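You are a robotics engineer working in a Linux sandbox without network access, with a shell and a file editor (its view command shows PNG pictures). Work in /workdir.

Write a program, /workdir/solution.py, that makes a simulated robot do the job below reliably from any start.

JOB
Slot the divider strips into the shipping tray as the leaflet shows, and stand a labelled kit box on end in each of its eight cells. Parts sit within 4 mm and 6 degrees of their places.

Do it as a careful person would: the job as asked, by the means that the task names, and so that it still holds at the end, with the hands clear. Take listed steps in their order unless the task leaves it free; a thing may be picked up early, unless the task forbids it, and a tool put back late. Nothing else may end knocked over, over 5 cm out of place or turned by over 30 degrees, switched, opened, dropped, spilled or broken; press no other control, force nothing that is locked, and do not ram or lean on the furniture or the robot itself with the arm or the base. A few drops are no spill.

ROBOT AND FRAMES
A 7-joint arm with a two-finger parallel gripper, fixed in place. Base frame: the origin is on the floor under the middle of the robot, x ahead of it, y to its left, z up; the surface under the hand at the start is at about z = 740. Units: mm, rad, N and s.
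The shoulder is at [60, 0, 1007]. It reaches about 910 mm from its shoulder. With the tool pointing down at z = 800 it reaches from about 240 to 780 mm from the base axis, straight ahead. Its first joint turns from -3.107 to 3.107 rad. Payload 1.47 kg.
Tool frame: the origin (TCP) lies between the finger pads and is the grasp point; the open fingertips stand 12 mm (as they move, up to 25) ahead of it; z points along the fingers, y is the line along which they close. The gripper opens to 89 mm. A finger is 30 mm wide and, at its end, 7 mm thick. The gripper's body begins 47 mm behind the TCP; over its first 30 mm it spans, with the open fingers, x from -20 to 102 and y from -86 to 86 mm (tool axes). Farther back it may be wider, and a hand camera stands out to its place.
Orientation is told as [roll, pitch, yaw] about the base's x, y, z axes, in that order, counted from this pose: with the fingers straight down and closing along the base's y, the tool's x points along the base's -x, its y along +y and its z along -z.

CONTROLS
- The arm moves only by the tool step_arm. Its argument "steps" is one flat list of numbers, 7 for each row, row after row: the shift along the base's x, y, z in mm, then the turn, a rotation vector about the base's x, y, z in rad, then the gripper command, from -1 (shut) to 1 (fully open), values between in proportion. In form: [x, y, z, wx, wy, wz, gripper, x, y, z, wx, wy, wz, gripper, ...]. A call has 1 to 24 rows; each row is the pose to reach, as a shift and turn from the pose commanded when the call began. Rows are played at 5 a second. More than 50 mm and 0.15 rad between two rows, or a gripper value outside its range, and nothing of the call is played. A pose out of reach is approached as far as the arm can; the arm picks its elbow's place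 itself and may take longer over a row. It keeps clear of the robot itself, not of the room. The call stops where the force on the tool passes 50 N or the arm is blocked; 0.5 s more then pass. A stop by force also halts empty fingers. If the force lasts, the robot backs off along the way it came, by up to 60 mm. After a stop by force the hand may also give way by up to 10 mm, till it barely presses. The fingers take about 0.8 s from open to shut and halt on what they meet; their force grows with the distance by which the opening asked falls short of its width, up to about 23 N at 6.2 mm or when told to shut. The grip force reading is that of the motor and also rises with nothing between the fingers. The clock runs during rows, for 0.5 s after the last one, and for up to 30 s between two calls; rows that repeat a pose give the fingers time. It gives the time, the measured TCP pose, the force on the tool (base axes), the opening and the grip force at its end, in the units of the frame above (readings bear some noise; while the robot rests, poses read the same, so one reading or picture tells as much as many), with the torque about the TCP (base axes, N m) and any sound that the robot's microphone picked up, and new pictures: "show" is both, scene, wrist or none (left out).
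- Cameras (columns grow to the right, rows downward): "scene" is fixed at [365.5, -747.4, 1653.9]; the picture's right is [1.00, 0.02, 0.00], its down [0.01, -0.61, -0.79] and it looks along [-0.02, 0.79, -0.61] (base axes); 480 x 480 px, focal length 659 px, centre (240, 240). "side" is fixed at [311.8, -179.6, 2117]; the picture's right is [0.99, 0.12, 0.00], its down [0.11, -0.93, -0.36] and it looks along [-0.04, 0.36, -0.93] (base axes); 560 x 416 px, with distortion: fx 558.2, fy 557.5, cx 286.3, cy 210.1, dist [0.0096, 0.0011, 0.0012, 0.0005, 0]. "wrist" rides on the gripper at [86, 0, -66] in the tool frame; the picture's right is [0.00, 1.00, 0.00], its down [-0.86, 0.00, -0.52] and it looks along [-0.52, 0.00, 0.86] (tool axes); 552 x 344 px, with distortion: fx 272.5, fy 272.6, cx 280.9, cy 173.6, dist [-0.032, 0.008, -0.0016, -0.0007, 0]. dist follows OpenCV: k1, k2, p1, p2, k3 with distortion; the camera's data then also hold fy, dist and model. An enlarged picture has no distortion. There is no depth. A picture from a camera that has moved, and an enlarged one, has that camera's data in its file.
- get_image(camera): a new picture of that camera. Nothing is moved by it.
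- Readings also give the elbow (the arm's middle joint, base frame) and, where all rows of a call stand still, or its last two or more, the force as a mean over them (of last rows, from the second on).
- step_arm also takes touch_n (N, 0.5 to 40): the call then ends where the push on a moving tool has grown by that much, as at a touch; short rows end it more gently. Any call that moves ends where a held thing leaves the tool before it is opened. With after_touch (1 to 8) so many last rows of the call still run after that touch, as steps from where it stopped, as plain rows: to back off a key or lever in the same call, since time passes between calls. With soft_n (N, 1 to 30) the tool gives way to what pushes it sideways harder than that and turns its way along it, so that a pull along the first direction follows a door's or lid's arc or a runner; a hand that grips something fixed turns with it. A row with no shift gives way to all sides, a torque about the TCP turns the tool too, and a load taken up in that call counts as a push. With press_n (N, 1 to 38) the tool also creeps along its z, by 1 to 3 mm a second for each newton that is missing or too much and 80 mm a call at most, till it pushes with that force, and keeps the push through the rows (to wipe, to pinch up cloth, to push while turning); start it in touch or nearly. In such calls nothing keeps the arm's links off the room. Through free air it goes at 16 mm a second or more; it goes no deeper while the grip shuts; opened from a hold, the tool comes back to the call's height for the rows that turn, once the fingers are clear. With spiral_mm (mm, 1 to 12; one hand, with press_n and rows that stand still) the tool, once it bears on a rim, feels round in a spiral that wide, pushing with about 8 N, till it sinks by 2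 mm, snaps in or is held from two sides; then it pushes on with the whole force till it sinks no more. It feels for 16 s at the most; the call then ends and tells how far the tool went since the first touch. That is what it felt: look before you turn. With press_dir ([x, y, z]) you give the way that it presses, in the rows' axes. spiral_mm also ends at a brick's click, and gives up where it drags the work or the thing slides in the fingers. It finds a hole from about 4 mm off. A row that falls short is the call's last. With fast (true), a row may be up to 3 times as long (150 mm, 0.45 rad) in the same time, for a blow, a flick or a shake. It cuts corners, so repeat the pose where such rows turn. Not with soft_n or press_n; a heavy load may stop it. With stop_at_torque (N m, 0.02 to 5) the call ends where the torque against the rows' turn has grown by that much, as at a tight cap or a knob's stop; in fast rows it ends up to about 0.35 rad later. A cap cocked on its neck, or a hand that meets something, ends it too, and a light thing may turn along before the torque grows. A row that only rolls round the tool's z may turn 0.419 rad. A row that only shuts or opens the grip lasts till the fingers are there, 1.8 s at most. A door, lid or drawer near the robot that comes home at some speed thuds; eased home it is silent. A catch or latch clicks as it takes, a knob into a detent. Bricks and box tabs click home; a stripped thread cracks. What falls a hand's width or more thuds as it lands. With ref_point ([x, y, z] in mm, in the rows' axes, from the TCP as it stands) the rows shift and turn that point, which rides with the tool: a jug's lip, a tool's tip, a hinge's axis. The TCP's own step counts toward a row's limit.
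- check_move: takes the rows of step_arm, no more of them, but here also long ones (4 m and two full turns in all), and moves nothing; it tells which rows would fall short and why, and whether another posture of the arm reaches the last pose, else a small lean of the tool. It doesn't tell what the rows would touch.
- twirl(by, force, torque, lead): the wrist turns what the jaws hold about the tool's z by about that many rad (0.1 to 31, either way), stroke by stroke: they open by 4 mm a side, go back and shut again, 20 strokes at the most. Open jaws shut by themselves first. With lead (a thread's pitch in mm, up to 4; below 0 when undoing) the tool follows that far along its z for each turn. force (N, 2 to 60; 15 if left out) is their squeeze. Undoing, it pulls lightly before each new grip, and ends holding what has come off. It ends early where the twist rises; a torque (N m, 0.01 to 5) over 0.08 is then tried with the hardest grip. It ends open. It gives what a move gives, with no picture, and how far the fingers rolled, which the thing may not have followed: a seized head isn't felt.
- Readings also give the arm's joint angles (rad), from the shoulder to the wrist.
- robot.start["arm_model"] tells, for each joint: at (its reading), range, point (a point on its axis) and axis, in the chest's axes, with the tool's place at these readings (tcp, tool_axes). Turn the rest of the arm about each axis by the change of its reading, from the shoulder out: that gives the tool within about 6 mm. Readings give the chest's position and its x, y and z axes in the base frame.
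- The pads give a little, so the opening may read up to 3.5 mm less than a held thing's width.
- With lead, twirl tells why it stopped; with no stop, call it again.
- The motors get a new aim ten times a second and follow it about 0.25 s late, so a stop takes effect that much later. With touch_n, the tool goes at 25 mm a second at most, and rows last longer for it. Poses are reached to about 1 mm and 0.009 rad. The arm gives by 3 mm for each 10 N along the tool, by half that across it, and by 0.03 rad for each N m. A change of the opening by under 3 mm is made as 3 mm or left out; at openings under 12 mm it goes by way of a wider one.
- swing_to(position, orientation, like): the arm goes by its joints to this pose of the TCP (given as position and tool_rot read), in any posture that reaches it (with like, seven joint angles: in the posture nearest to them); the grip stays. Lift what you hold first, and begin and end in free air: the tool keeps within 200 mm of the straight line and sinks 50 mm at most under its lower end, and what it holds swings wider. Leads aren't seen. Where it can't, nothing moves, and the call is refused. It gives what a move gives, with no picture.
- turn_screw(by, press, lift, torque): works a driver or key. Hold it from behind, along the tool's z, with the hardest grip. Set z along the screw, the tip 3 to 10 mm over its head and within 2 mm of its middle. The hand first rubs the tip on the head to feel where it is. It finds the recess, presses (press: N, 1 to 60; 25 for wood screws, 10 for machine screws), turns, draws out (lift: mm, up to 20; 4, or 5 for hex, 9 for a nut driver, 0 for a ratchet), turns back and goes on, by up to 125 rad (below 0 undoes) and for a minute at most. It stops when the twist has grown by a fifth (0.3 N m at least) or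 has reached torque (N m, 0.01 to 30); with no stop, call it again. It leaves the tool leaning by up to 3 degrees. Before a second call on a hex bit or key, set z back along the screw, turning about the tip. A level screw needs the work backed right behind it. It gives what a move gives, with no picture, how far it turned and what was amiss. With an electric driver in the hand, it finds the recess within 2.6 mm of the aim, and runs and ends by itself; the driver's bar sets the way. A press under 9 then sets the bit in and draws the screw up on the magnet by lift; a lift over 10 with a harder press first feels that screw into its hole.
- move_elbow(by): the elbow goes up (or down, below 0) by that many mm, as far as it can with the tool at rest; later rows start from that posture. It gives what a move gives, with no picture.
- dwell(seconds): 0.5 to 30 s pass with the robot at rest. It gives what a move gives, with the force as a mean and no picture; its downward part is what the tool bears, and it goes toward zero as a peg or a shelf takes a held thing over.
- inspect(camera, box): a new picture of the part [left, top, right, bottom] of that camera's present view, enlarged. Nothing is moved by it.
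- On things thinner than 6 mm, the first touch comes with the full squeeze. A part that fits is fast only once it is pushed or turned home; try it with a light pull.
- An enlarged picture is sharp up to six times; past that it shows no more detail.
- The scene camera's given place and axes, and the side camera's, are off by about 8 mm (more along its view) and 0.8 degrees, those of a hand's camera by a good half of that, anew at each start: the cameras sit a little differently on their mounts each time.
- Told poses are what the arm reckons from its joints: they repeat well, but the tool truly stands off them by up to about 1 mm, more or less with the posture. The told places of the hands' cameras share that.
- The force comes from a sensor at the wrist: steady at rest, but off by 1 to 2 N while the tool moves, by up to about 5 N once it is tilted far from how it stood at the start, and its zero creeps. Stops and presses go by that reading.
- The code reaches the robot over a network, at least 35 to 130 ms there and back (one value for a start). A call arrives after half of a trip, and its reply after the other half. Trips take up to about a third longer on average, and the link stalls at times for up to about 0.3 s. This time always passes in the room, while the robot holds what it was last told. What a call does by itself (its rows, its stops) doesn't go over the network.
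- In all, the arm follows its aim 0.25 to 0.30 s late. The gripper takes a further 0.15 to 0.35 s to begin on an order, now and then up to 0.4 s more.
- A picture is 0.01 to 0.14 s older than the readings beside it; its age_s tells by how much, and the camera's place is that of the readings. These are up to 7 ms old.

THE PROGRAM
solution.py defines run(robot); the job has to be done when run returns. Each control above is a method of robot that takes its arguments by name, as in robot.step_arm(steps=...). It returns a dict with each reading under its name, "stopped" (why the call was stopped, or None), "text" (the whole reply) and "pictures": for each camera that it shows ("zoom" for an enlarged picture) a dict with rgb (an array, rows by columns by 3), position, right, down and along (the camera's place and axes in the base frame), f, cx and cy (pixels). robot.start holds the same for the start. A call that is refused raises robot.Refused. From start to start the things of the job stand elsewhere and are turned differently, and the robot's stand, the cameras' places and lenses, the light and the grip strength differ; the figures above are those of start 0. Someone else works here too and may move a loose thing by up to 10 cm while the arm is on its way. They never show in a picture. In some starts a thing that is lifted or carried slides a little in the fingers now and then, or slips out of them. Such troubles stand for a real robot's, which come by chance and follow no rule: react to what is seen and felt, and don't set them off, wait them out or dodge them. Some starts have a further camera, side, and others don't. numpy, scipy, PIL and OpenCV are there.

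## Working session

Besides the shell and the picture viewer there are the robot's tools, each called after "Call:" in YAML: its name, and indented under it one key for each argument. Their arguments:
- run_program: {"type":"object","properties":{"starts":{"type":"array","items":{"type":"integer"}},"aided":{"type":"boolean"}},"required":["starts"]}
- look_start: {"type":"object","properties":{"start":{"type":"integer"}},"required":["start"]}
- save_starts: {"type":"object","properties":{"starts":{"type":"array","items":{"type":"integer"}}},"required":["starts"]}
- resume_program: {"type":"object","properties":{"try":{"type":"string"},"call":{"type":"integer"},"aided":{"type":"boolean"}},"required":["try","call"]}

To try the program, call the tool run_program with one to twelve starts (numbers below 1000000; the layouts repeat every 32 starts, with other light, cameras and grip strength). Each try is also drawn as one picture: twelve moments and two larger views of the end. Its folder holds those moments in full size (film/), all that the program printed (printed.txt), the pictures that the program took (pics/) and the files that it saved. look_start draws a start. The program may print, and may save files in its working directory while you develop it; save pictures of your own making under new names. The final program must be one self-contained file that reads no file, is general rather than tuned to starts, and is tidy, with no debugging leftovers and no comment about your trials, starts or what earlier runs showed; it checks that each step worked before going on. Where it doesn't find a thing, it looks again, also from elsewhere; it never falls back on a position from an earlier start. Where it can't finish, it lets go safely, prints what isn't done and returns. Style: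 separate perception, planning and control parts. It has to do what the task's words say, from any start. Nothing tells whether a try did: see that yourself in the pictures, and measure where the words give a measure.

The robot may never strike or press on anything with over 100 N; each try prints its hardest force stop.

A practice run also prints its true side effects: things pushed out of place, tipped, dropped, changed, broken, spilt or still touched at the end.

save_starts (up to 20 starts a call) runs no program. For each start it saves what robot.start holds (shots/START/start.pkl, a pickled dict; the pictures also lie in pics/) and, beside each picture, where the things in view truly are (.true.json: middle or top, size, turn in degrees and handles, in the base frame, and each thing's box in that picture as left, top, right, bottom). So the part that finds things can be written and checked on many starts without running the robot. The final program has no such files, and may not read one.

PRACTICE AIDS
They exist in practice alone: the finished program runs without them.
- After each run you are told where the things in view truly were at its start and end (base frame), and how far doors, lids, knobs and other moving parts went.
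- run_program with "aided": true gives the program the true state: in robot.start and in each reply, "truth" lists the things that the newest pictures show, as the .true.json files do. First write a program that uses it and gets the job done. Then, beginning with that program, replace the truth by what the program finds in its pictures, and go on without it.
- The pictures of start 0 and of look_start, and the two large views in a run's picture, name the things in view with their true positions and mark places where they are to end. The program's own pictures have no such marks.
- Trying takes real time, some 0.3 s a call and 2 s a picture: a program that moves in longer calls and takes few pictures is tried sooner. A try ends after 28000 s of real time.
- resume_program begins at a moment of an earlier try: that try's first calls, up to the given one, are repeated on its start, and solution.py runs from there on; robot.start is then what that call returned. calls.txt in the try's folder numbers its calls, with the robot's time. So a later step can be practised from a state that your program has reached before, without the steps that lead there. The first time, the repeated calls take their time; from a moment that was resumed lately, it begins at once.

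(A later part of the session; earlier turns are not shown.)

View /workdir/viz/a.png

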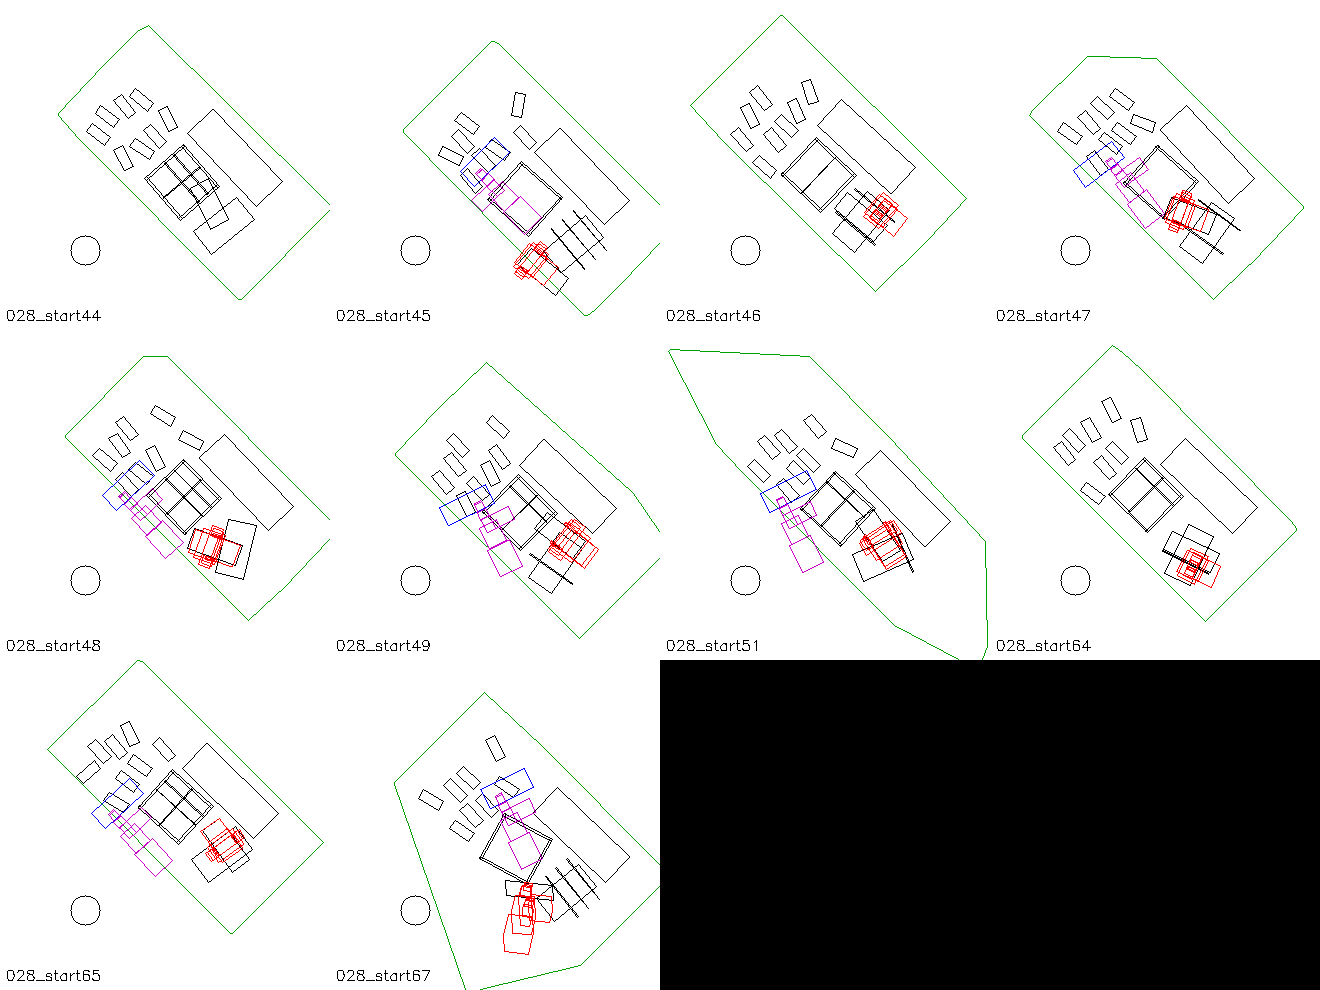

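```bash
cd /workdir && ls src dev && wc -l src/*.py && cat build.sh && cat src/00_geometry.py src/10_models.py src/15_hand.py
```

```text
dev:
aided1.py
base0.py
cfg.py
collect1.py
collect2.py
drop.py
ed.py
ends.py
exp1.py
exp2.py
exp3.py
exp4.py
exp5.py
exp6.py
exp7.py
exp8.py
final.py
harness.py
mounts006.pkl
off.py
post.py
slides.py
stop.py
sum.sh
t1.py
t10.py
t2.py
t3.py
t4.py
t5.py
t6.py
t7.py
t8.py
t9.py
trace.py
util.py

src:
00_geometry.py
10_models.py
15_hand.py
20_fit.py
25_find.py
27_scene.py
30_plan.py
33_grips.py
36_moves.py
40_control.py
50_job.py
   142 src/00_geometry.py
   219 src/10_models.py
   107 src/15_hand.py
   265 src/20_fit.py
   210 src/25_find.py
   203 src/27_scene.py
    91 src/30_plan.py
   111 src/33_grips.py
   214 src/36_moves.py
   143 src/40_control.py
   418 src/50_job.py
  2123 total
#!/bin/bash
# build.sh [extra files...]
cd /workdir; cat src/*.py "$@" > solution.py; python3 -m py_compile solution.py && wc -l solution.py
"""Slots four divider strips into a shipping tray and stands a kit box in each of its eight cells.

The file has five parts: geometry and part models, perception, planning, control, and the job
that ties them together. Lengths are in mm, angles in rad, poses are 4 x 4 matrices.
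"""
import collections
import contextlib
import copy
import functools
import itertools

import cv2
import numpy as np
from scipy import ndimage
from scipy.interpolate import interp1d
from scipy.optimize import least_squares
from scipy.spatial import ConvexHull
from scipy.spatial.transform import Rotation, Slerp

# ======================================================================================
# Geometry
# ======================================================================================

X, Y, Z = np.eye(3)
DEG = np.pi / 180
HALF_TURN = np.diag([-1.0, -1.0, 1.0, 1.0])


def wrap(angle):
    return (angle + np.pi) % (2 * np.pi) - np.pi


def unit(v):
    return v / np.maximum(np.linalg.norm(v, axis=-1, keepdims=True), 1e-9)


def turn(rotvec):
    return Rotation.from_rotvec(rotvec).as_matrix()


def rotvec_of(matrix):
    return Rotation.from_matrix(matrix[:3, :3]).as_rotvec()


def swing_between(a, b):
    """The least turn (rotation vector) that takes one direction to another."""
    axis = np.cross(a, b)
    return unit(axis) * np.arctan2(np.linalg.norm(axis), a @ b)


def pose(place=(0, 0, 0), axes=np.eye(3)):
    result = np.eye(4)
    result[:3, :3], result[:3, 3] = axes, place
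    return result


def level_pose(x, y, z, yaw):
    return pose((x, y, z), turn(Z * yaw))


def inverse(frame):
    return pose(-frame[:3, :3].T @ frame[:3, 3], frame[:3, :3].T)


def apply(frame, points):
    return np.asarray(points, float) @ frame[:3, :3].T + frame[:3, 3]


def shifted(frame, shift):
    return pose(frame[:3, 3] + shift, frame[:3, :3])


def turned_about(frame, point, rotvec):
    rotation = turn(rotvec)
    return pose(point - rotation @ point, rotation) @ frame


def nudged(frame, step):
    """The pose after a small shift (step[:3]) and turn (step[3:]) along its own axes."""
    return frame @ pose(step[:3], turn(step[3:]))


def yaw_of(frame):
    return np.arctan2(frame[1, 0], frame[0, 0])


def tilt_of(frame):
    return np.arccos(np.clip(frame[2, 2], -1, 1))


def apart(a, b):
    """Distance and angle between two poses."""
    return np.linalg.norm(a[:3, 3] - b[:3, 3]), np.linalg.norm(rotvec_of(inverse(a) @ b))


def depth_inside(outline, points):
    """How far points lie inside a convex outline on the level."""
    return -(points[..., :2] @ outline.equations[:, :2].T + outline.equations[:, 2]).max(axis=-1)


class Block:
    """A cuboid, given by the pose of its middle and its half sizes."""

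    def __init__(self, frame, half):
        self.frame, self.half = frame, np.asarray(half, float)

    @classmethod
    def between(cls, low, high):
        low, high = np.asarray(low, float), np.asarray(high, float)
        return cls(pose((low + high) / 2), np.abs(high - low) / 2)

    def at(self, frame):
        return Block(frame @ self.frame, self.half)

    def grown(self, margin):
        return Block(self.frame, self.half + margin)

    def corners(self):
        return apply(self.frame, np.array(list(itertools.product((-1, 1), repeat=3))) * self.half)

    def skin(self, spacing, edges_only=False):
        """Points spread over the faces."""
        ticks = [np.linspace(-h, h, int(np.ceil(2 * h / spacing)) + 1) for h in self.half]
        points = np.stack(np.meshgrid(*ticks), axis=-1).reshape(-1, 3)
        return apply(self.frame, points[np.isclose(np.abs(points), self.half).sum(axis=1) > edges_only])

    def distance(self, points):
        """How far points lie outside (above 0) or inside (below 0)."""
        excess = np.abs(apply(inverse(self.frame), points)) - self.half
        return np.linalg.norm(np.maximum(excess, 0), axis=-1) + np.minimum(excess.max(axis=-1), 0)

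    def hides(self, points, eye):
        """Which of the points it hides from the eye."""
        back = inverse(self.frame)
        start = apply(back, points)
        ray = apply(back, eye) - start
        ray[np.abs(ray) < 1e-9] = 1e-9
        a, b = (-self.half - start) / ray, (self.half - start) / ray
        enter, leave = np.minimum(a, b).max(axis=-1), np.maximum(a, b).min(axis=-1)
        return (enter < leave) & (leave > 0) & (enter < 1)


# ======================================================================================
# Part models. A part's origin is the middle of its foot, x runs along it and z points up.
# ======================================================================================

TABLE = 740.0                     # height of the table top
TRAY_SIZE = (230.0, 216.0, 70.0)
BOX_SIZE = (98.0, 42.0, 150.0)
WALL = 10.0                       # tray wall with its grooved liner
FLOOR = 5.0                       # tray floor, and the bottom of the holder's slots
PITCH = 50.0                      # from one cross strip to the next
GREY, BROWN, WARM = (0.3, 0.4, 0.3), (1.3, -0.5, -0.3), (1.5, 0.0, -1.5)
EDGE, EITHER, BEAD = range(3)     # brighter on its inward side; brighter on either side; a bright line

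# Two short lines (their middles, and their common run) of which the first looks brighter from the side
# `facing`. Marks tell a part's top from its foot.
Mark = collections.namedtuple("Mark", "bright dark run facing channel")


class Model:
    """What a part looks like: points on its edges and bright lines, and the blocks that hide them.

    `channel` weighs red, green and blue so that the part stands out bright.
    """

    def __init__(self, name, size, channel, spacing):
        self.name, self.size = name, np.asarray(size, float)
        self.channel, self.spacing = tuple(channel), spacing
        self.hull = Block(pose(Z * self.size[2] / 2), self.size / 2)
        self.opaque, self.straights, self.marks = [], [], []
        self.points, self.tangents, self.across, self.facing = (np.zeros((0, 3)) for _ in range(4))
        self.widths, self.weights, self.kinds = np.zeros(0), np.zeros(0), np.zeros(0, int)

    def skin(self):
        return self.hull.skin(8.0)

    @property
    def pieces(self):
        return [self]

    def at(self, frame):
        """The model's looks at a pose."""
        moved = copy.copy(self)
        moved.points, moved.opaque = apply(frame, self.points), [block.at(frame) for block in self.opaque]
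        moved.tangents, moved.across, moved.facing = np.array([self.tangents, self.across, self.facing]) @ frame[:3, :3].T
        return moved

    def add(self, kind, corners, across=(0, 0, 0), width=0.0, facing=(0, 0, 0), weight=1.0):
        """A line through the corners, which shows only from the side `facing` if that is given.

        `across` points inward from an edge, or draws a bead out sideways.
        """
        corners = np.asarray(corners, float)
        lengths = np.linalg.norm(np.diff(corners, axis=0), axis=1)
        marks = np.concatenate([[0], np.cumsum(lengths)])
        count = max(3, int(round(marks[-1] / self.spacing)))
        where = (np.arange(count) + 0.5) / count * marks[-1]
        piece = np.searchsorted(marks, where) - 1
        tangents = unit(np.diff(corners, axis=0))[piece]
        self.points = np.vstack([self.points, corners[piece] + tangents * (where - marks[piece])[:, None]])
        self.tangents = np.vstack([self.tangents, tangents])
        self.across = np.vstack([self.across, np.tile(across, (count, 1))])
        self.facing = np.vstack([self.facing, np.tile(facing, (count, 1))])
        self.widths = np.append(self.widths, np.full(count, width))
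        self.weights = np.append(self.weights, np.full(count, weight))
        self.kinds = np.append(self.kinds, np.full(count, kind))
        self.straights += [corners[k:k + 2] for k in np.flatnonzero(lengths > 30)]

    def outline(self, kind, corners):
        """The sides of a rectangle."""
        corners = np.asarray(corners, float)
        for a, b in zip(corners, np.roll(corners, -1, axis=0)):
            self.add(kind, [a, b], unit(corners.mean(axis=0) - (a + b) / 2))


def tray_model(contents=()):
    """The tray with the parts that are seated in it. Its rim doesn't stand out from its outer faces."""
    model = Model("tray", TRAY_SIZE, BROWN, 4.0)
    height = Z * TRAY_SIZE[2]
    for out, along, grooves in ((X, Y, (-PITCH, 0, PITCH)), (Y, X, (0,))):
        half_out, half_along = model.hull.half @ out, model.hull.half @ along
        for side in (out, -out):
            outer, inner = side * half_out + height, side * (half_out - WALL) + height
            ends = [outer - along * half_along, outer + along * half_along]
            model.add(EDGE, ends, -side, facing=-side)
            model.add(EDGE, ends - height, Z, facing=side)
            stops = [WALL - half_along - 4, *grooves, half_along - WALL + 4]
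            for a, b in zip(stops, stops[1:]):
                model.add(EDGE, [inner + along * (a + 7), inner + along * (b - 7)], side)
            model.opaque.append(Block.between(inner - along * half_along - height, ends[1]))
    model.opaque += [part.block for part in contents]
    strips = [part for part in contents if part.model is not BOX]
    if len(strips) == 4:
        for strip, side, half in itertools.product(strips, (-1, 1), (-1, 1)):
            ends = apply(strip.block.frame, strip.block.half * [(0.05 * half, side, 1), (0.9 * half, side, 1)])
            if all(box.block.distance(ends).max() > 9 for box in contents if box.model is BOX):
                model.add(EDGE, ends, -side * strip.frame[:3, 1])
    return model


def strip_model(name, length, upper_slots, lower_slots):
    model = Model(name, (length, 4.0, 88.0), GREY, 4.0)
    model.opaque.append(model.hull)
    end, face, top = length / 2, 2.0, 88.0
    stops = [-end - 6, *upper_slots, end + 6]
    for side in (-1, 1):
        y, x = side * face, side * end
        for a, b in zip(stops, stops[1:]):
            model.add(EDGE, [(a + 7, y, top), (b - 7, y, top)], -side * Y)
        model.add(EDGE, [(x, -0.6, top), (x, 0.6, top)], -side * X, weight=5.0)
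        model.add(EITHER, [(x, -0.6, 0), (x, 0.6, 0)], weight=5.0)
        model.add(EITHER, [(-end, y, top), (-end, y, 0), (end, y, 0), (end, y, top)])
        for slots, low, high in ((upper_slots, top / 2, top - 4), (lower_slots, 4, top / 2)):
            for slot, flank in itertools.product(slots, (-2.75, 2.75)):
                model.add(EITHER, [(slot + flank, y, low), (slot + flank, y, high)])
                gap = np.array([slot, y, (low + high) / 2])
                model.marks.append(Mark(gap + 3 * flank * X, gap, 14 * Z, side * Y, GREY))
    return model


def rounded_ring(y, left, right, bottom, top, bend):
    """The corners of a rounded rectangle across the y axis."""
    middles = [(right - bend, top - bend), (left + bend, top - bend),
               (left + bend, bottom + bend), (right - bend, bottom + bend)]
    ring = [(x + bend * np.cos(angle), y, z + bend * np.sin(angle))
            for quarter, (x, z) in enumerate(middles)
            for angle in (quarter + np.linspace(0, 1, 5)) * np.pi / 2]
    return ring + ring[:1]


def box_model():
    """A clear box with its lid and label toward -y and its latches toward x.

    Inside are a tan carton and a teal one, which has a pale diamond on its top.
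    """
    model = Model("kit box", BOX_SIZE, (0.5, 0.0, 0.5), 4.0)
    model.opaque.append(Block.between((-40, -17, -2), (38, 17, 131)))
    model.add(BEAD, rounded_ring(20.1, -42.6, 40.4, 5.1, 144.9, 8.8), width=1.7)
    model.add(BEAD, rounded_ring(-10.4, -47.8, 46.1, 0.2, 149.8, 13.5), 2 * Y, width=2.0)
    model.add(BEAD, rounded_ring(-19.6, -46.3, 44.1, 1.8, 148.2, 11.4), width=2.5)
    model.add(BEAD, rounded_ring(-20.2, -31.7, 29.5, 18.5, 131.5, 2.0), width=1.2)
    diamond = np.array([28.3, 6.7, 132.6])
    model.outline(EDGE, [diamond + 6.1 * tip for tip in (X, Y, -X, -Y)])
    model.marks = [Mark((9, -20.5, 94), (-10, -20.5, 56), 6 * Z, -Y, GREY),
                   Mark((-28, -5, 75), (28, -4, 75), 25 * Z, -Y, WARM),
                   Mark((-15, 15, 66), (28, 17, 66), 22 * Z, Y, WARM),
                   Mark((48, -4, 116), (48, -4, 95), 4 * Z, X, GREY),
                   Mark((48, -4, 32), (48, -4, 53), 4 * Z, X, GREY),
                   Mark((-39, 5, 75), (-45, 20, 75), 20 * Z, -X, WARM),
                   Mark(diamond, diamond + (7, 7, 0), 2 * X, Z, GREY)]
    return model


def leaflet_model():
    """An A3 board that leans back; its origin is the middle of its lower edge."""
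    model = Model("leaflet", (420.0, 4.0, 297.0), GREY, 10.0)
    lean = pose(4.8 * Z, turn(-29.3 * DEG * X))
    model.hull = model.hull.at(lean)
    model.outline(EDGE, apply(lean, [(-210, 0, 0), (210, 0, 0), (210, 0, 297), (-210, 0, 297)]))
    return model


def holder_model():
    """The wooden block in whose slots the strips stand."""
    model = Model("strip holder", (120.0, 230.0, 22.0), BROWN, 4.0)
    model.opaque.append(model.hull)
    model.outline(EDGE, [(-60, -115, 22), (60, -115, 22), (60, 115, 22), (-60, 115, 22)])
    return model


class Thing:
    """A model at a pose."""

    def __init__(self, model, frame):
        self.model, self.frame = model, frame

    @property
    def block(self):
        return self.model.hull.at(self.frame)

    @property
    def middle(self):
        return self.block.frame[:3, 3]

    @property
    def upright(self):
        return tilt_of(self.frame) < 7 * DEG

    def overlaps(self, other):
        """Whether the two can't both be there."""
        core = Block(self.block.frame, np.maximum(self.block.half - 7, 0.1))
        return other.block.distance(core.skin(8.0)).min() < 3


class Group:
    """Several things that are fitted as one model."""

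    name = "group"

    def __init__(self, things):
        self.pieces = [thing.model.at(thing.frame) for thing in things]
        self.points = np.vstack([piece.points for piece in self.pieces])
        opaque = [block for piece in self.pieces for block in piece.opaque]
        for piece in self.pieces:
            piece.opaque = opaque


TRAY, BOX, LEAFLET, HOLDER = tray_model(), box_model(), leaflet_model(), holder_model()
WHITE = strip_model("white strip", 203.0, (-PITCH, 0, PITCH), ())
BEIGE = strip_model("beige strip", 217.0, (), (0,))

# The places in the tray's frame, in the leaflet's order: the white strip, the beige strips across
# it, the left column of boxes and then the right one, with their labels to the front.
PLACES = [Thing(WHITE, level_pose(0, 0, FLOOR + 2, 90 * DEG)),
          *(Thing(BEIGE, level_pose(0, row * PITCH, FLOOR + 2, 0)) for row in (1, 0, -1)),
          *(Thing(BOX, level_pose(x, row * PITCH, FLOOR, 0))
            for x in (-53.5, 53.5) for row in (1.5, 0.5, -0.5, -1.5))]


# ======================================================================================
# Model of the arm and the hand
# ======================================================================================

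SHOULDER = np.array([60.0, 0.0, 1007.0])
UPPER_ARM, FOREARM, WRIST_OFFSET, FOREARM_KINK = 298.0, 351.0, 76.0, 12.75 * DEG
STRETCH = UPPER_ARM + FOREARM - 5
LAST_JOINT = -247.0 * Z   # in the tool frame
TWIST_LIMIT = 155 * DEG
FULL_OPENING = 89.0
MAST_BEARING = 97 * DEG   # beyond this, the elbow comes near the mast on the robot's stand


def fingertips(opening):
    """How far the fingertips stand ahead of the TCP; the fingers swing on 55 mm links."""
    return np.sqrt(55 ** 2 - (opening / 2 - 9) ** 2) - 30


def finger_blocks(opening):
    """The fingers in the tool frame: their thin ends, their shanks and their knuckles."""
    tip, inside = fingertips(opening), opening / 2
    return [Block.between((-half_width, side * inside, tip - start), (half_width, side * (inside + thick), tip - end))
            for side in (-1, 1)
            for half_width, thick, start, end in ((15, 7, 0, 7), (16, 12, 7, 40), (20, 32, 40, 75))]


def body_blocks(opening):
    """The fingers' links, the gripper's body, the camera and the wrist, in the tool frame."""
    links = opening / 2 + 42
    return [Block.between((-20, -links, -110), (20, links, -47)), Block.between((-40, -65, -175), (40, 65, -77)),
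            Block.between((20, -48, -110), (108, 48, -47)), Block.between((-50, -50, -300), (50, 50, -175))]


@functools.lru_cache
def hand_points(opening):
    return np.vstack([block.skin(7.0) for block in finger_blocks(opening)]
                     + [block.skin(*how) for block in body_blocks(opening) for how in ((20.0,), (7.0, True))])


def arm_blocks(tool, elbow):
    """The column, the upper arm and the forearm, roughly."""
    joints = [np.r_[SHOULDER[:2], TABLE], SHOULDER, np.asarray(elbow), apply(tool, LAST_JOINT)]
    return [Block(pose((a + b) / 2, turn(swing_between(Z, b - a))), (65, 65, np.linalg.norm(b - a) / 2 + 50))
            for a, b in zip(joints, joints[1:])]


def pointing_down(heading):
    """Tool axes with the fingers straight down and the camera's side toward `heading`."""
    return turn(Z * heading) @ np.diag([1.0, -1.0, -1.0])


def lean_and_heading(tool):
    """Splits a tool's orientation into a lean (rotation vector) and the heading before that lean."""
    lean = swing_between(-Z, tool[:3, 2])
    return lean, yaw_of(turn(-lean) @ tool[:3, :3])


def bearing(point):
    return np.arctan2(point[1] - SHOULDER[1], point[0] - SHOULDER[0])


def radius(point):
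    return np.hypot(point[0] - SHOULDER[0], point[1] - SHOULDER[1])


def polar(angle, distance, height):
    return np.array([SHOULDER[0] + distance * np.cos(angle), SHOULDER[1] + distance * np.sin(angle), height])


def lean_of(tool):
    return np.pi - tilt_of(tool)


def twist(tool):
    """How far the last joint is wound from the middle of its range, if the tool doesn't lean much."""
    return wrap(lean_and_heading(tool)[1] - bearing(apply(tool, LAST_JOINT)))


def spare_reach(tool):
    """How much further the arm could stretch at this tool pose."""
    last_joint = apply(tool, LAST_JOINT) - SHOULDER
    along = last_joint @ tool[:3, 2]
    return STRETCH - np.hypot(along, np.linalg.norm(last_joint - along * tool[:3, 2]) - WRIST_OFFSET)


class Posture:
    """The arm at a tool pose, with its elbow up and in its upright plane."""

    def __init__(self, tool):
        axis, last_joint = tool[:3, 2], apply(tool, LAST_JOINT) - SHOULDER
        forearm = unit(last_joint)
        for _ in range(4):
            out = unit(forearm - (forearm @ axis) * axis)
            wrist = last_joint - WRIST_OFFSET * out
            span, ahead = np.clip(np.linalg.norm(wrist), 100, STRETCH), unit(wrist * (1, 1, 0))
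            slope = (np.arctan2(wrist[2], wrist @ ahead) - FOREARM_KINK
                     - np.arccos((FOREARM ** 2 + span ** 2 - UPPER_ARM ** 2) / (2 * FOREARM * span)))
            forearm = np.cos(slope) * ahead + np.sin(slope) * Z
        self.spine = SHOULDER + wrist - np.outer((0, 60, 120, 180), forearm)
        self.bend = np.arccos(forearm @ axis)
        roll = np.arccos(np.clip(unit(np.cross(forearm, axis)) @ np.cross(Z, ahead), -1, 1))
        wound = twist(tool) + wrap(np.arctan2(np.cross(tool[:3, 0], out) @ axis, out @ tool[:3, 0]) - twist(tool))
        self.easy = (np.linalg.norm(wrist) < STRETCH and wrist @ ahead > 200 and bearing(self.spine[0]) < MAST_BEARING
                     and 25 * DEG < self.bend < 165 * DEG and roll < 125 * DEG
                     and max(abs(wound), abs(twist(tool))) < TWIST_LIMIT)
```

```bash
cd /workdir && cat src/20_fit.py src/25_find.py
```

```text
# ======================================================================================
# Perception: pictures, and fitting a model to them
# ======================================================================================

class View:
    """An undistorted picture with its camera. `mount` corrects the camera's told pose."""

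    def __init__(self, picture, mount, screens=()):
        self.rgb = np.asarray(picture["rgb"], np.float32)
        axes = np.column_stack([picture[key] for key in ("right", "down", "along")])
        self.told = pose(picture["position"], Rotation.from_matrix(axes).as_matrix())
        self.focal, self.centre = picture["f"], np.array([picture["cx"], picture["cy"]]) - 0.5
        self.mount, self.screens = mount, list(screens)
        self._channels, self._edges = {}, {}

    @property
    def camera(self):
        return self.told @ self.mount

    def project(self, points):
        """Pixels and depths of points."""
        local = apply(inverse(self.camera), points)
        depth = np.maximum(local[..., 2], 1.0)
        return self.centre + self.focal * local[..., :2] / depth[..., None], depth

    def rays(self, pixels):
        flat = (pixels - self.centre) / self.focal
        return np.concatenate([flat, np.ones_like(flat[..., :1])], axis=-1) @ self.camera[:3, :3].T

    def on_level(self, pixels, height):
        """Where the pixels' rays meet a level plane."""
        rays, eye = self.rays(pixels), self.camera[:3, 3]
        return eye + rays * (height - eye[2]) / np.minimum(rays[..., 2:], -1e-3)

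    def open_pixels(self):
        """A mask of the pixels that the hand doesn't hide, less the picture's border."""
        mask = np.zeros(self.rgb.shape[:2], np.uint8)
        mask[2:-2, 2:-2] = 1
        for block in self.screens:
            cv2.fillConvexPoly(mask, cv2.convexHull(np.int32(self.project(block.corners())[0])), 0)
        return mask > 0

    def sees(self, points, blocks=(), border=3):
        """Which points lie in the picture and are hidden neither by the hand nor by the blocks."""
        pixels, depth = self.project(points)
        limit = np.array(self.rgb.shape[1::-1]) - 1 - border
        seen = (depth > 20) & (pixels > border).all(axis=-1) & (pixels < limit).all(axis=-1)
        for block in (*self.screens, *blocks):
            seen[seen] = ~block.hides(points[seen], self.camera[:3, 3])
        return seen

    def channel(self, weights):
        """A mix of the colours, scaled so that it doesn't depend on the exposure."""
        if weights not in self._channels:
            level = np.percentile(self.rgb[::4, ::4].mean(axis=2), 80) + 5
            self._channels[weights] = self.rgb @ np.float32(weights) / np.float32(level)
        return self._channels[weights]

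    def edges(self, weights):
        if weights not in self._edges:
            self._edges[weights] = EdgeMap(self, weights)
        return self._edges[weights]


def sample(image, pixels):
    """The image's values at an array of pixels with two leading axes."""
    pixels = pixels.astype(np.float32)
    return cv2.remap(image, pixels[..., 0], pixels[..., 1], cv2.INTER_LINEAR,
                     borderMode=cv2.BORDER_REPLICATE)


class Scan:
    """How much a picture looks like a model's edges along short lines across each of them."""

    STEP = 0.5        # pixels between samples
    CONTRAST = 0.03   # change of brightness per pixel that counts as half an edge

    def __init__(self, view, model, frame, reach, blocks=()):
        self.view = view
        points = apply(frame, model.points)
        own = [block.grown(-0.3).at(frame) for block in model.opaque]
        shown = np.sum(model.facing * (apply(inverse(frame), view.camera[:3, 3]) - model.points), axis=1) >= 0
        self.index = np.flatnonzero(shown & view.sees(points, [*own, *blocks]))
        if not len(self.index):
            return
        points, axes = points[self.index], frame[:3, :3]
        self.pixels, depth = view.project(points)
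        self.scale = view.focal / depth

        def motion(shift):
            return (view.project(points + 0.01 * shift)[0] - self.pixels) / 0.01

        run = motion(model.tangents[self.index] @ axes.T)
        normal = unit(run[:, ::-1] * [1, -1])
        across = np.sum(motion(model.across[self.index] @ axes.T) * normal, axis=1)
        self.normal = normal * np.where(across < 0, -1, 1)[:, None]
        moves = [*axes.T, *(np.cross(axis, points - frame[:3, 3]) for axis in axes.T)]
        self.slope = np.column_stack([np.sum(motion(m / 50) * 50 * self.normal, axis=1) for m in moves])
        widths, self.weights = model.widths[self.index], np.float32(model.weights[self.index])
        half_width = np.where(widths > 0, np.hypot(widths * self.scale + np.abs(across), 2.0) / 2, 0)
        self.middle = int(np.clip(reach * np.median(self.scale), 4, 120) / self.STEP)
        self.response = self._respond(view.channel(model.channel), run * min(model.spacing, 4) / 3,
                                      half_width, model.kinds[self.index] != EITHER)

    def _respond(self, image, run, half_width, signed):
        pad = int(half_width.max() / self.STEP) + 8
        offsets = np.arange(-self.middle - pad, self.middle + pad + 1) * self.STEP
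        line = self.pixels[:, None] + offsets[:, None] * self.normal[:, None]
        profile = np.mean([sample(image, line + k * run[:, None]) for k in (-1, -0.5, 0, 0.5, 1)], axis=0)
        rise = ndimage.gaussian_filter1d(profile, 0.8 / self.STEP, axis=1, order=1) / self.STEP
        rise[~signed] = np.abs(rise[~signed])
        columns, rows = np.meshgrid(np.arange(pad, len(offsets) - pad), np.arange(len(rise)))
        shift = half_width[:, None] / self.STEP
        up = np.maximum(sample(rise, np.dstack([columns - shift, rows])), 0)
        down = np.maximum(-sample(rise, np.dstack([columns + shift, rows])), 0)
        strength = np.where(shift > 0, np.sqrt(up * down), up)
        return strength / (strength + self.CONTRAST)

    def scores(self, steps, slack):
        """The summed response for each of many small moves of the model."""
        size = 2 * int(slack * np.median(self.scale) / self.STEP) + 1
        spread = ndimage.maximum_filter1d(self.response ** 2, size, axis=1)
        spread = np.pad(ndimage.uniform_filter1d(spread, size, axis=1), ((0, 0), (1, 1)))
        totals = []
        for some in np.array_split(np.float32(steps), len(steps) // 2000 + 1):
            columns = np.rint(np.float32(self.slope / self.STEP) @ some.T).astype(np.int32)
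            columns = np.clip(columns + self.middle + 1, 0, spread.shape[1] - 1)
            totals.append(self.weights @ np.take_along_axis(spread, columns, axis=1))
        return np.concatenate(totals)

    def peaks(self, window):
        """For each point, the offset (pixels) and strength of the best edge near it."""
        r = self.response
        offsets = (np.arange(r.shape[1]) - self.middle) * self.STEP
        is_peak = np.pad((r[:, 1:-1] > r[:, :-2]) & (r[:, 1:-1] >= r[:, 2:]), ((0, 0), (1, 1)))
        best = np.argmax(r ** 2 * is_peak * np.exp(-0.5 * (offsets / window[:, None]) ** 2), axis=1)
        best, rows = np.clip(best, 1, r.shape[1] - 2), np.arange(len(r))
        before, top, after = r[rows, best - 1], r[rows, best], r[rows, best + 1]
        fine = np.clip(0.5 * (before - after) / np.minimum(before - 2 * top + after, -1e-6), -1, 1)
        return offsets[best] + fine * self.STEP, top * is_peak[rows, best]


class Fit:
    """A model's pose, with the share and number of its visible points that the pictures confirm.

    `doubt` is how far (mm) the model could shift before the pictures would speak against it.
    """

    def __init__(self, model, frame, support=0.0, count=0, doubt=np.inf, matches=()):
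        self.model, self.frame, self.support, self.count = model, frame, support, count
        self.doubt, self.matches = doubt, matches
        self.merit = count * (support - 0.25)

    def holds(self, support=0.5, doubt=1.5):
        return self.support >= support and self.count >= 25 and self.doubt <= doubt


def freedom(shifts, degrees, about=np.eye(4)):
    """The ways a model may move, one a row: along and round the axes of a pose in its own frame."""
    pivot, axes = about[:3, 3], about[:3, :3].T
    rows = [[*(shift * axis), 0, 0, 0] for shift, axis in zip(shifts, axes) if shift]
    rows += [np.r_[np.cross(pivot, axis), axis] * angle * DEG for angle, axis in zip(degrees, axes) if angle]
    return np.array(rows)


def on_the_level(frame, shift, degrees):
    """The freedom of a thing that can only slide and turn on what it rests on."""
    return freedom((shift, shift, 0), (0, 0, degrees), pose(axes=frame[:3, :3].T))


def scans_of(views, model, frame, reach, blocks):
    scans = [Scan(view, piece, frame, reach, blocks) for view in views for piece in model.pieces]
    return [scan for scan in scans if len(scan.index)]


def search_pose(views, model, frame, ways, grain, blocks=()):
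    """Tries a grid of poses, `grain` mm apart and within `ways` of the given one; gives the best."""
    travel = np.linalg.norm(ways[:, None, :3] + np.cross(ways[:, None, 3:], model.points), axis=2).max(axis=1)
    scans = scans_of(views, model, frame, np.linalg.norm(travel) + grain, blocks)
    if not scans:
        return frame
    ticks = [np.arange(-count, count + 1) / max(count, 1) for count in np.int32(travel / grain)]
    shares = np.stack(np.meshgrid(*ticks), axis=-1).reshape(-1, len(ways))
    total = sum(scan.scores(shares @ ways, grain / 2) for scan in scans)
    return nudged(frame, shares[np.argmax(total * (1 - 0.01 * np.linalg.norm(shares, axis=1)))] @ ways)


def refine_pose(views, model, frame, ways, blocks=(), windows=(1.5, 1.0, 0.6, 0.4, 0.4)):
    """Draws the model onto the nearest edges."""
    moved = np.zeros(len(ways))
    for window in windows:
        scans = scans_of(views, model, frame, 3 * window, blocks)
        if not scans:
            return Fit(model, frame)
        gates = [np.hypot(window * scan.scale, 0.9) for scan in scans]
        found = [scan.peaks(gate) for scan, gate in zip(scans, gates)]
        offset, strength = (np.concatenate(column) for column in zip(*found))
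        gate, slope = np.concatenate(gates), np.vstack([scan.slope for scan in scans]) @ ways.T
        weight = np.concatenate([scan.weights for scan in scans])
        weight = weight * strength ** 2 / (1 + (offset / gate) ** 2) ** 2 / gate ** 2
        stiffness = slope.T @ (slope * weight[:, None]) + np.eye(len(ways))
        step = np.linalg.solve(stiffness, slope.T @ (weight * offset) - moved)
        frame, moved = nudged(frame, step @ ways), moved + step
    level_shifts = (frame[:3, :3] @ ways[:, :3].T)[:2]
    doubt = np.sqrt(np.trace(level_shifts @ np.linalg.solve(stiffness, level_shifts.T)))
    matches = []
    for scan, limit, (shift, power) in zip(scans, gates, found):
        good = (np.abs(shift) < limit) & (power > 0.3)
        pixels = scan.pixels + scan.normal * shift[:, None]
        matches.append((scan.view, scan.index[good], pixels[good], scan.normal[good]))
    count = sum(len(match[1]) for match in matches)
    return Fit(model, frame, count / len(offset), count, doubt, matches)


def fit_pose(views, model, frame, ways, blocks=(), grain=1.5):
    return refine_pose(views, model, search_pose(views, model, frame, ways, grain, blocks), ways, blocks)


def calibrate_mount(views, tray, blocks=()):
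    """Finds how the hand's camera sits on its mount from several views of the tray.

    Gives the mount and the tray's pose, or None if too few of the views show the tray well.
    """
    matches = []
    for view in views:
        rough = search_pose([view], TRAY, tray, freedom((16, 16, 12), (0, 0, 2)), 2.0, blocks)
        fit = refine_pose([view], TRAY, rough, freedom((9, 9, 9), (1, 1, 2)), blocks)
        if fit.support > 0.5 and fit.count > 100:
            matches += fit.matches
    if len(matches) < 3:
        return None
    start = views[0].mount

    def unpack(values):
        return nudged(start, values[:6]), nudged(tray, [*values[6:9], 0, 0, values[9]])

    def errors(values):
        mount, frame = unpack(values)
        wobbles = values[10:].reshape(-1, 6)
        parts = [mount[:3, 3] / [5, 5, 8], rotvec_of(mount) / (0.6 * DEG), [(frame[2, 3] - TABLE) / 0.7],
                 (wobbles / [0.4, 0.4, 0.4, 0.001, 0.001, 0.001]).ravel()]
        for (view, index, pixels, normal), wobble in zip(matches, wobbles):
            view.mount = nudged(mount, wobble)
            seen = view.project(apply(frame, TRAY.points[index]))[0]
            parts.append(np.sum((seen - pixels) * normal, axis=1))
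        return np.concatenate(parts)

    result = least_squares(errors, np.zeros(10 + 6 * len(matches)), x_scale="jac")
    mount, frame = unpack(result.x)
    for view in views:
        view.mount = mount
    return mount, frame


def calibrate_fixed(views, things):
    """The move that takes a fixed camera from its told pose to its true one, or None; the first view is a wide one."""
    group, camera = Group(things), views[0].told
    middle = pose(group.points.mean(axis=0), camera[:3, :3])
    frame = search_pose(views[:1], group, np.eye(4), freedom((75, 75, 0), (0, 0, 2.5), middle), 4.0)
    frame = search_pose(views, group, frame, freedom((5, 5, 30), (0, 0, 0.7), middle), 2.0)
    fit = refine_pose(views, group, frame, freedom((8, 8, 14), (1, 1, 1), middle), (), (3, 2, 1.5, 1, 0.6, 0.4, 0.4))
    trace("fixed camera", None, fit)
    return inverse(fit.frame) if fit.support > 0.55 and fit.count > 400 else None


# ======================================================================================
# Perception: finding parts whose place isn't known
# ======================================================================================

class EdgeMap:
    """A picture's straight edges, and for each direction a half-size map of its edges and bright lines."""

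    DIRECTIONS = 16
    CHANCE = 0.3   # a response that speaks neither for nor against a guess

    def __init__(self, view, channel):
        self.view = view
        image = view.channel(channel)
        lines = cv2.createLineSegmentDetector().detect(np.uint8(np.clip(image * 140, 0, 255)))[0]
        lines = np.zeros((0, 2, 2)) if lines is None else lines.reshape(-1, 2, 2)
        self.lines = lines[np.linalg.norm(lines[:, 1] - lines[:, 0], axis=1) > 16]
        dy, dx = (ndimage.gaussian_filter(image, 0.9, order=order) for order in ((1, 0), (0, 1)))
        slope, way = np.hypot(dx, dy), np.arctan2(dy, dx)
        angles = np.arange(self.DIRECTIONS, dtype=np.float32) * np.float32(2 * np.pi / self.DIRECTIONS)
        edges = [slope / (slope + Scan.CONTRAST) * (np.cos(way - angle) > 0.95) for angle in angles]
        near = [cv2.warpAffine(edge, np.float32([[1, 0, 1.5 * np.cos(angle)], [0, 1, 1.5 * np.sin(angle)]]),
                               image.shape[::-1]) for edge, angle in zip(edges, angles)]
        half = self.DIRECTIONS // 2
        kinds = [edges, np.maximum(edges, np.roll(edges, half, axis=0)),
                 np.sqrt(np.multiply(near, np.roll(near, half, axis=0)))]
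        shown = view.open_pixels()[::2, ::2]
        self.maps = np.array([[np.int8((cv2.blur(cv2.dilate(layer, np.ones((5, 5))), (3, 3))[::2, ::2] - self.CHANCE)
                                       * 100 * shown) for layer in kind] for kind in kinds])

    def score(self, model, chosen, frames):
        """How much the picture speaks for each of many poses, going by the chosen model points."""
        local = np.float32(inverse(self.view.camera) @ frames)
        x, y, depth = np.moveaxis(local[:, :3, :3] @ np.float32(model.points[chosen].T) + local[:, :3, 3:], 1, 0)
        depth = np.maximum(depth, 1)
        x, y = x / depth, y / depth

        def in_picture(vectors):
            turned = local[:, :3, :3] @ np.float32(vectors[chosen].T)
            return turned[:, 0] - x * turned[:, 2], turned[:, 1] - y * turned[:, 2]

        (run_x, run_y), (in_x, in_y) = in_picture(model.tangents), in_picture(model.across)
        normal = np.arctan2(-run_x, run_y) + np.float32(np.pi) * (run_y * in_x < run_x * in_y)
        way = np.rint(normal * (self.DIRECTIONS / 2 / np.pi)).astype(int) % self.DIRECTIONS
        rows, columns = (np.clip(np.rint((value * self.view.focal + centre) / 2), 0, size - 1).astype(int)
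                         for value, centre, size in zip((y, x), self.view.centre[::-1], self.maps.shape[2:]))
        eyes = -np.einsum("nij,ni->nj", local[:, :3, :3], local[:, :3, 3])
        shown = eyes @ model.facing[chosen].T >= np.sum(model.facing * model.points, axis=1)[chosen]
        return (self.maps[model.kinds[chosen], way, rows, columns] * shown).sum(axis=1) / (100 * len(chosen))


def seen_from_above(model, frame, points):
    """Which of the model's points lie on its upper side."""
    above = apply(frame, points) + 10 * Z
    hidden = np.zeros(len(above), bool)
    for block in model.opaque:
        hidden |= block.grown(9).at(frame).hides(above, frame[:3, 3] + 1e5 * Z)
    return ~hidden


def level_guesses(edge_map, model, attitude):
    """Poses that lay a level edge of the model, turned and shifted on the level, on a line of the picture."""
    guesses = []
    upper = seen_from_above(model, attitude, np.mean(model.straights, axis=1))
    for start, end in apply(attitude, model.straights)[upper]:
        if abs(end[2] - start[2]) > 1:
            continue
        length = np.linalg.norm(end - start)
        lines = edge_map.view.on_level(edge_map.lines, start[2])
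        lines = np.concatenate([lines, lines[:, ::-1]])
        runs = lines[:, 1] - lines[:, 0]
        lack = length - np.linalg.norm(runs, axis=1)
        keep = (lack > -25) & (lack < 0.7 * length)
        yaws = np.arctan2(runs[keep, 1], runs[keep, 0]) - np.arctan2(*(end - start)[1::-1])
        moves = np.tile(np.eye(4), (len(yaws), 1, 1))
        moves[:, :2, :2] = np.moveaxis([[np.cos(yaws), -np.sin(yaws)], [np.sin(yaws), np.cos(yaws)]], 2, 0)
        for share in (-0.5, 0, 0.5):
            middles = lines[keep].mean(axis=1) + share * lack[keep, None] * unit(runs[keep])
            moves[:, :3, 3] = middles - moves[:, :3, :3] @ ((start + end) / 2)
            guesses.append(moves @ attitude)
    return np.concatenate(guesses)


def best_guesses(views, model, guesses, chosen, count):
    """The best of many guessed poses, no two of them alike."""
    chosen = chosen[::len(chosen) // 90 + 1]
    scores = np.zeros(len(guesses))
    for view, first in itertools.product(views, range(0, len(guesses), 4000)):
        scores[first:first + 4000] += view.edges(model.channel).score(model, chosen, guesses[first:first + 4000])
    corners = guesses[:, :3, :3] @ model.hull.corners().T + guesses[:, :3, 3:]
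    best = []
    while len(best) < count and np.any(scores > 0):
        k = np.argmax(scores)
        best.append(guesses[k])
        scores[np.linalg.norm(corners - corners[k], axis=1).max(axis=1) < 14] = 0
    return best


def find_resting(views, model, attitude, count, blocks=(), wanted=None):
    """Fits of a model that rests in a known attitude at a known height, best first.

    `wanted` tells for an array of middles which of them are of interest.
    """
    guesses = np.concatenate([level_guesses(view.edges(model.channel), model, attitude) for view in views])
    if wanted:
        guesses = guesses[wanted((guesses @ model.hull.frame)[:, :3, 3])]
    upper = np.flatnonzero(seen_from_above(model, attitude, model.points))
    fits = [fit_pose(views, model, guess, on_the_level(guess, 8, 4), blocks, 2.0)
            for guess in best_guesses(views, model, guesses, upper, count)]
    return sorted(fits, key=lambda fit: -fit.merit)


def crossed_lines(first, second):
    """End points of the lines in space that could account for an edge in each of two pictures."""
    eye, other_eye = first.view.camera[:3, 3], second.view.camera[:3, 3]
    rays, other_rays = first.view.rays(first.lines), second.view.rays(second.lines)
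    planes = unit(np.cross(other_rays[:, 0], other_rays[:, 1]))
    depths = (planes @ (other_eye - eye))[:, None] / (np.einsum("nkd,md->nmk", rays, planes) + 1e-9)
    ends = eye + depths[..., None] * rays[:, None]
    runs = second.lines[:, 1] - second.lines[:, 0]
    shares = np.einsum("nmkd,md->nmk", second.view.project(ends)[0] - second.lines[:, :1],
                       runs / np.sum(runs ** 2, axis=1, keepdims=True))
    overlap = np.ptp(np.clip(shares, 0, 1), axis=2) / np.maximum(np.ptp(shares, axis=2), 1)
    lengths = np.linalg.norm(ends[:, :, 1] - ends[:, :, 0], axis=2)
    low = ((ends[..., 2] > TABLE - 5) & (ends[..., 2] < TABLE + 270)).all(axis=2)
    return ends[low & (overlap > 0.35) & (lengths > 35) & (lengths < 225)]


def lines_in_space(views, channel, known, count):
    """The straight edges that most views agree on, less those of the known blocks."""
    maps = [view.edges(channel) for view in views]
    lines = np.concatenate([crossed_lines(a, b) for a, b in itertools.combinations(maps, 2)])
    for block in known:
        lines = lines[block.distance(lines).max(axis=1) > 4]
    ruler = Model("line", (1, 0, 0), channel, 0.1)
    ruler.add(EITHER, [0 * X, X])
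    frames = np.zeros((len(lines), 4, 4))
    frames[:, :3, 0], frames[:, :3, 3], frames[:, 3, 3] = lines[:, 1] - lines[:, 0], lines[:, 0], 1
    votes = np.array([edges.score(ruler, np.arange(10), frames) * edges.view.sees(lines.mean(axis=1), known)
                      for edges in maps])
    scores = votes.sum(axis=0) / (np.sum(votes != 0, axis=0) + 3) * np.linalg.norm(frames[:, :3, 0], axis=1) ** 0.3
    best = []
    while len(best) < count and np.any(scores > 0):
        start, end = lines[np.argmax(scores)]
        best.append((start, end))
        scores[np.linalg.norm(np.cross(lines - start, unit(end - start)), axis=2).max(axis=1) < 5] = 0
    return best


def spun_guesses(model, line):
    """Poses that lay an edge of the model on a line in space, turned about it in small steps."""
    def along(start, end):
        return pose((start + end) / 2, turn(swing_between(X, end - start + 1e-6 * Y)))

    spins = np.array([along(*line) @ pose(axes=turn(X * angle * DEG)) for angle in range(0, 360, 5)])
    guesses = [np.zeros((0, 4, 4))]
    for start, end in model.straights:
        lack = np.linalg.norm(end - start) - np.linalg.norm(line[1] - line[0])
        if -25 < lack < 0.6 * np.linalg.norm(end - start):
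            for slide, way in itertools.product(np.unique(np.round(lack / 8 * np.array([-1, 0, 1]))), (np.eye(4), HALF_TURN)):
                guesses.append(spins @ (pose(4 * slide * X) @ way @ inverse(along(start, end))))
    return np.concatenate(guesses)


def fit_freely(views, model, frame, blocks, shift=6, degrees=4):
    """Fits a model that may be off a little in any way."""
    middle = model.hull.frame
    for ways in (freedom([shift] * 3, (0, degrees, 0), middle), freedom((0, shift, 0), (degrees, 0, degrees), middle)):
        frame = search_pose(views, model, frame, ways, 2.0, blocks)
    return refine_pose(views, model, frame, freedom([shift] * 3, [degrees] * 3, middle), blocks, (2.5, 1.5, 1.0, 0.6, 0.4))


def mark_score(views, model, frame, blocks):
    """How well the model's marks show where they would be at this pose."""
    total = 0.0
    for view, mark in itertools.product(views, model.marks):
        points = apply(frame, np.array([mark.bright, mark.dark])[:, None] + np.outer(np.linspace(-1, 1, 7), mark.run))
        frontal = unit(view.camera[:3, 3] - points[0, 3]) @ frame[:3, :3] @ mark.facing
        if frontal > 0.25 and view.sees(points, blocks).all():
            bright, dark = sample(view.channel(mark.channel), view.project(points)[0]).mean(axis=1)
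            total += frontal * np.clip(bright - dark, -0.3, 0.3)
    return total


def right_way_up(views, model, frame, blocks):
    """Fits a part whose outline is known: its edges tell its front from its back, its marks its top from its foot."""
    def flipped(frame, axis):
        return frame @ turned_about(np.eye(4), model.hull.frame[:3, 3], np.pi * axis)

    frame = max((fit_freely(views, model, flipped(frame, axis), blocks, 4, 2) for axis in (0 * Z, Z)),
                key=lambda fit: fit.merit).frame
    trace(f"  marks {mark_score(views, model, frame, blocks):.2f} {mark_score(views, model, flipped(frame, Y), blocks):.2f}", None)
    frame = max((frame, flipped(frame, Y)), key=lambda frame: mark_score(views, model, frame, blocks))
    return fit_freely(views, model, frame, blocks, 4, 2)


def find_lying(views, model, blocks):
    """The best fit of a model in any attitude, apart from the known blocks."""
    lines = lines_in_space(views, model.channel, blocks, 30)
    guesses = np.concatenate([spun_guesses(model, line) for line in lines] + [np.zeros((0, 4, 4))])
    corners = np.swapaxes(guesses[:, :3, :3] @ model.hull.corners().T + guesses[:, :3, 3:], 1, 2)
    keep = corners[..., 2].min(axis=1) > TABLE - 10
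    for block in blocks:
        keep[keep] = block.distance(corners[keep].mean(axis=1)) > model.hull.half[1] - 6
    fits = [fit_freely(views, model, guess, blocks)
            for guess in best_guesses(views, model, guesses[keep], np.arange(len(model.points)), 10)]
    trace(f"lying {len(lines)} lines {keep.sum()} guesses", None, *fits)
    best = max(fits, key=lambda fit: fit.merit, default=Fit(model, np.eye(4)))
    return right_way_up(views, model, best.frame, blocks)
```

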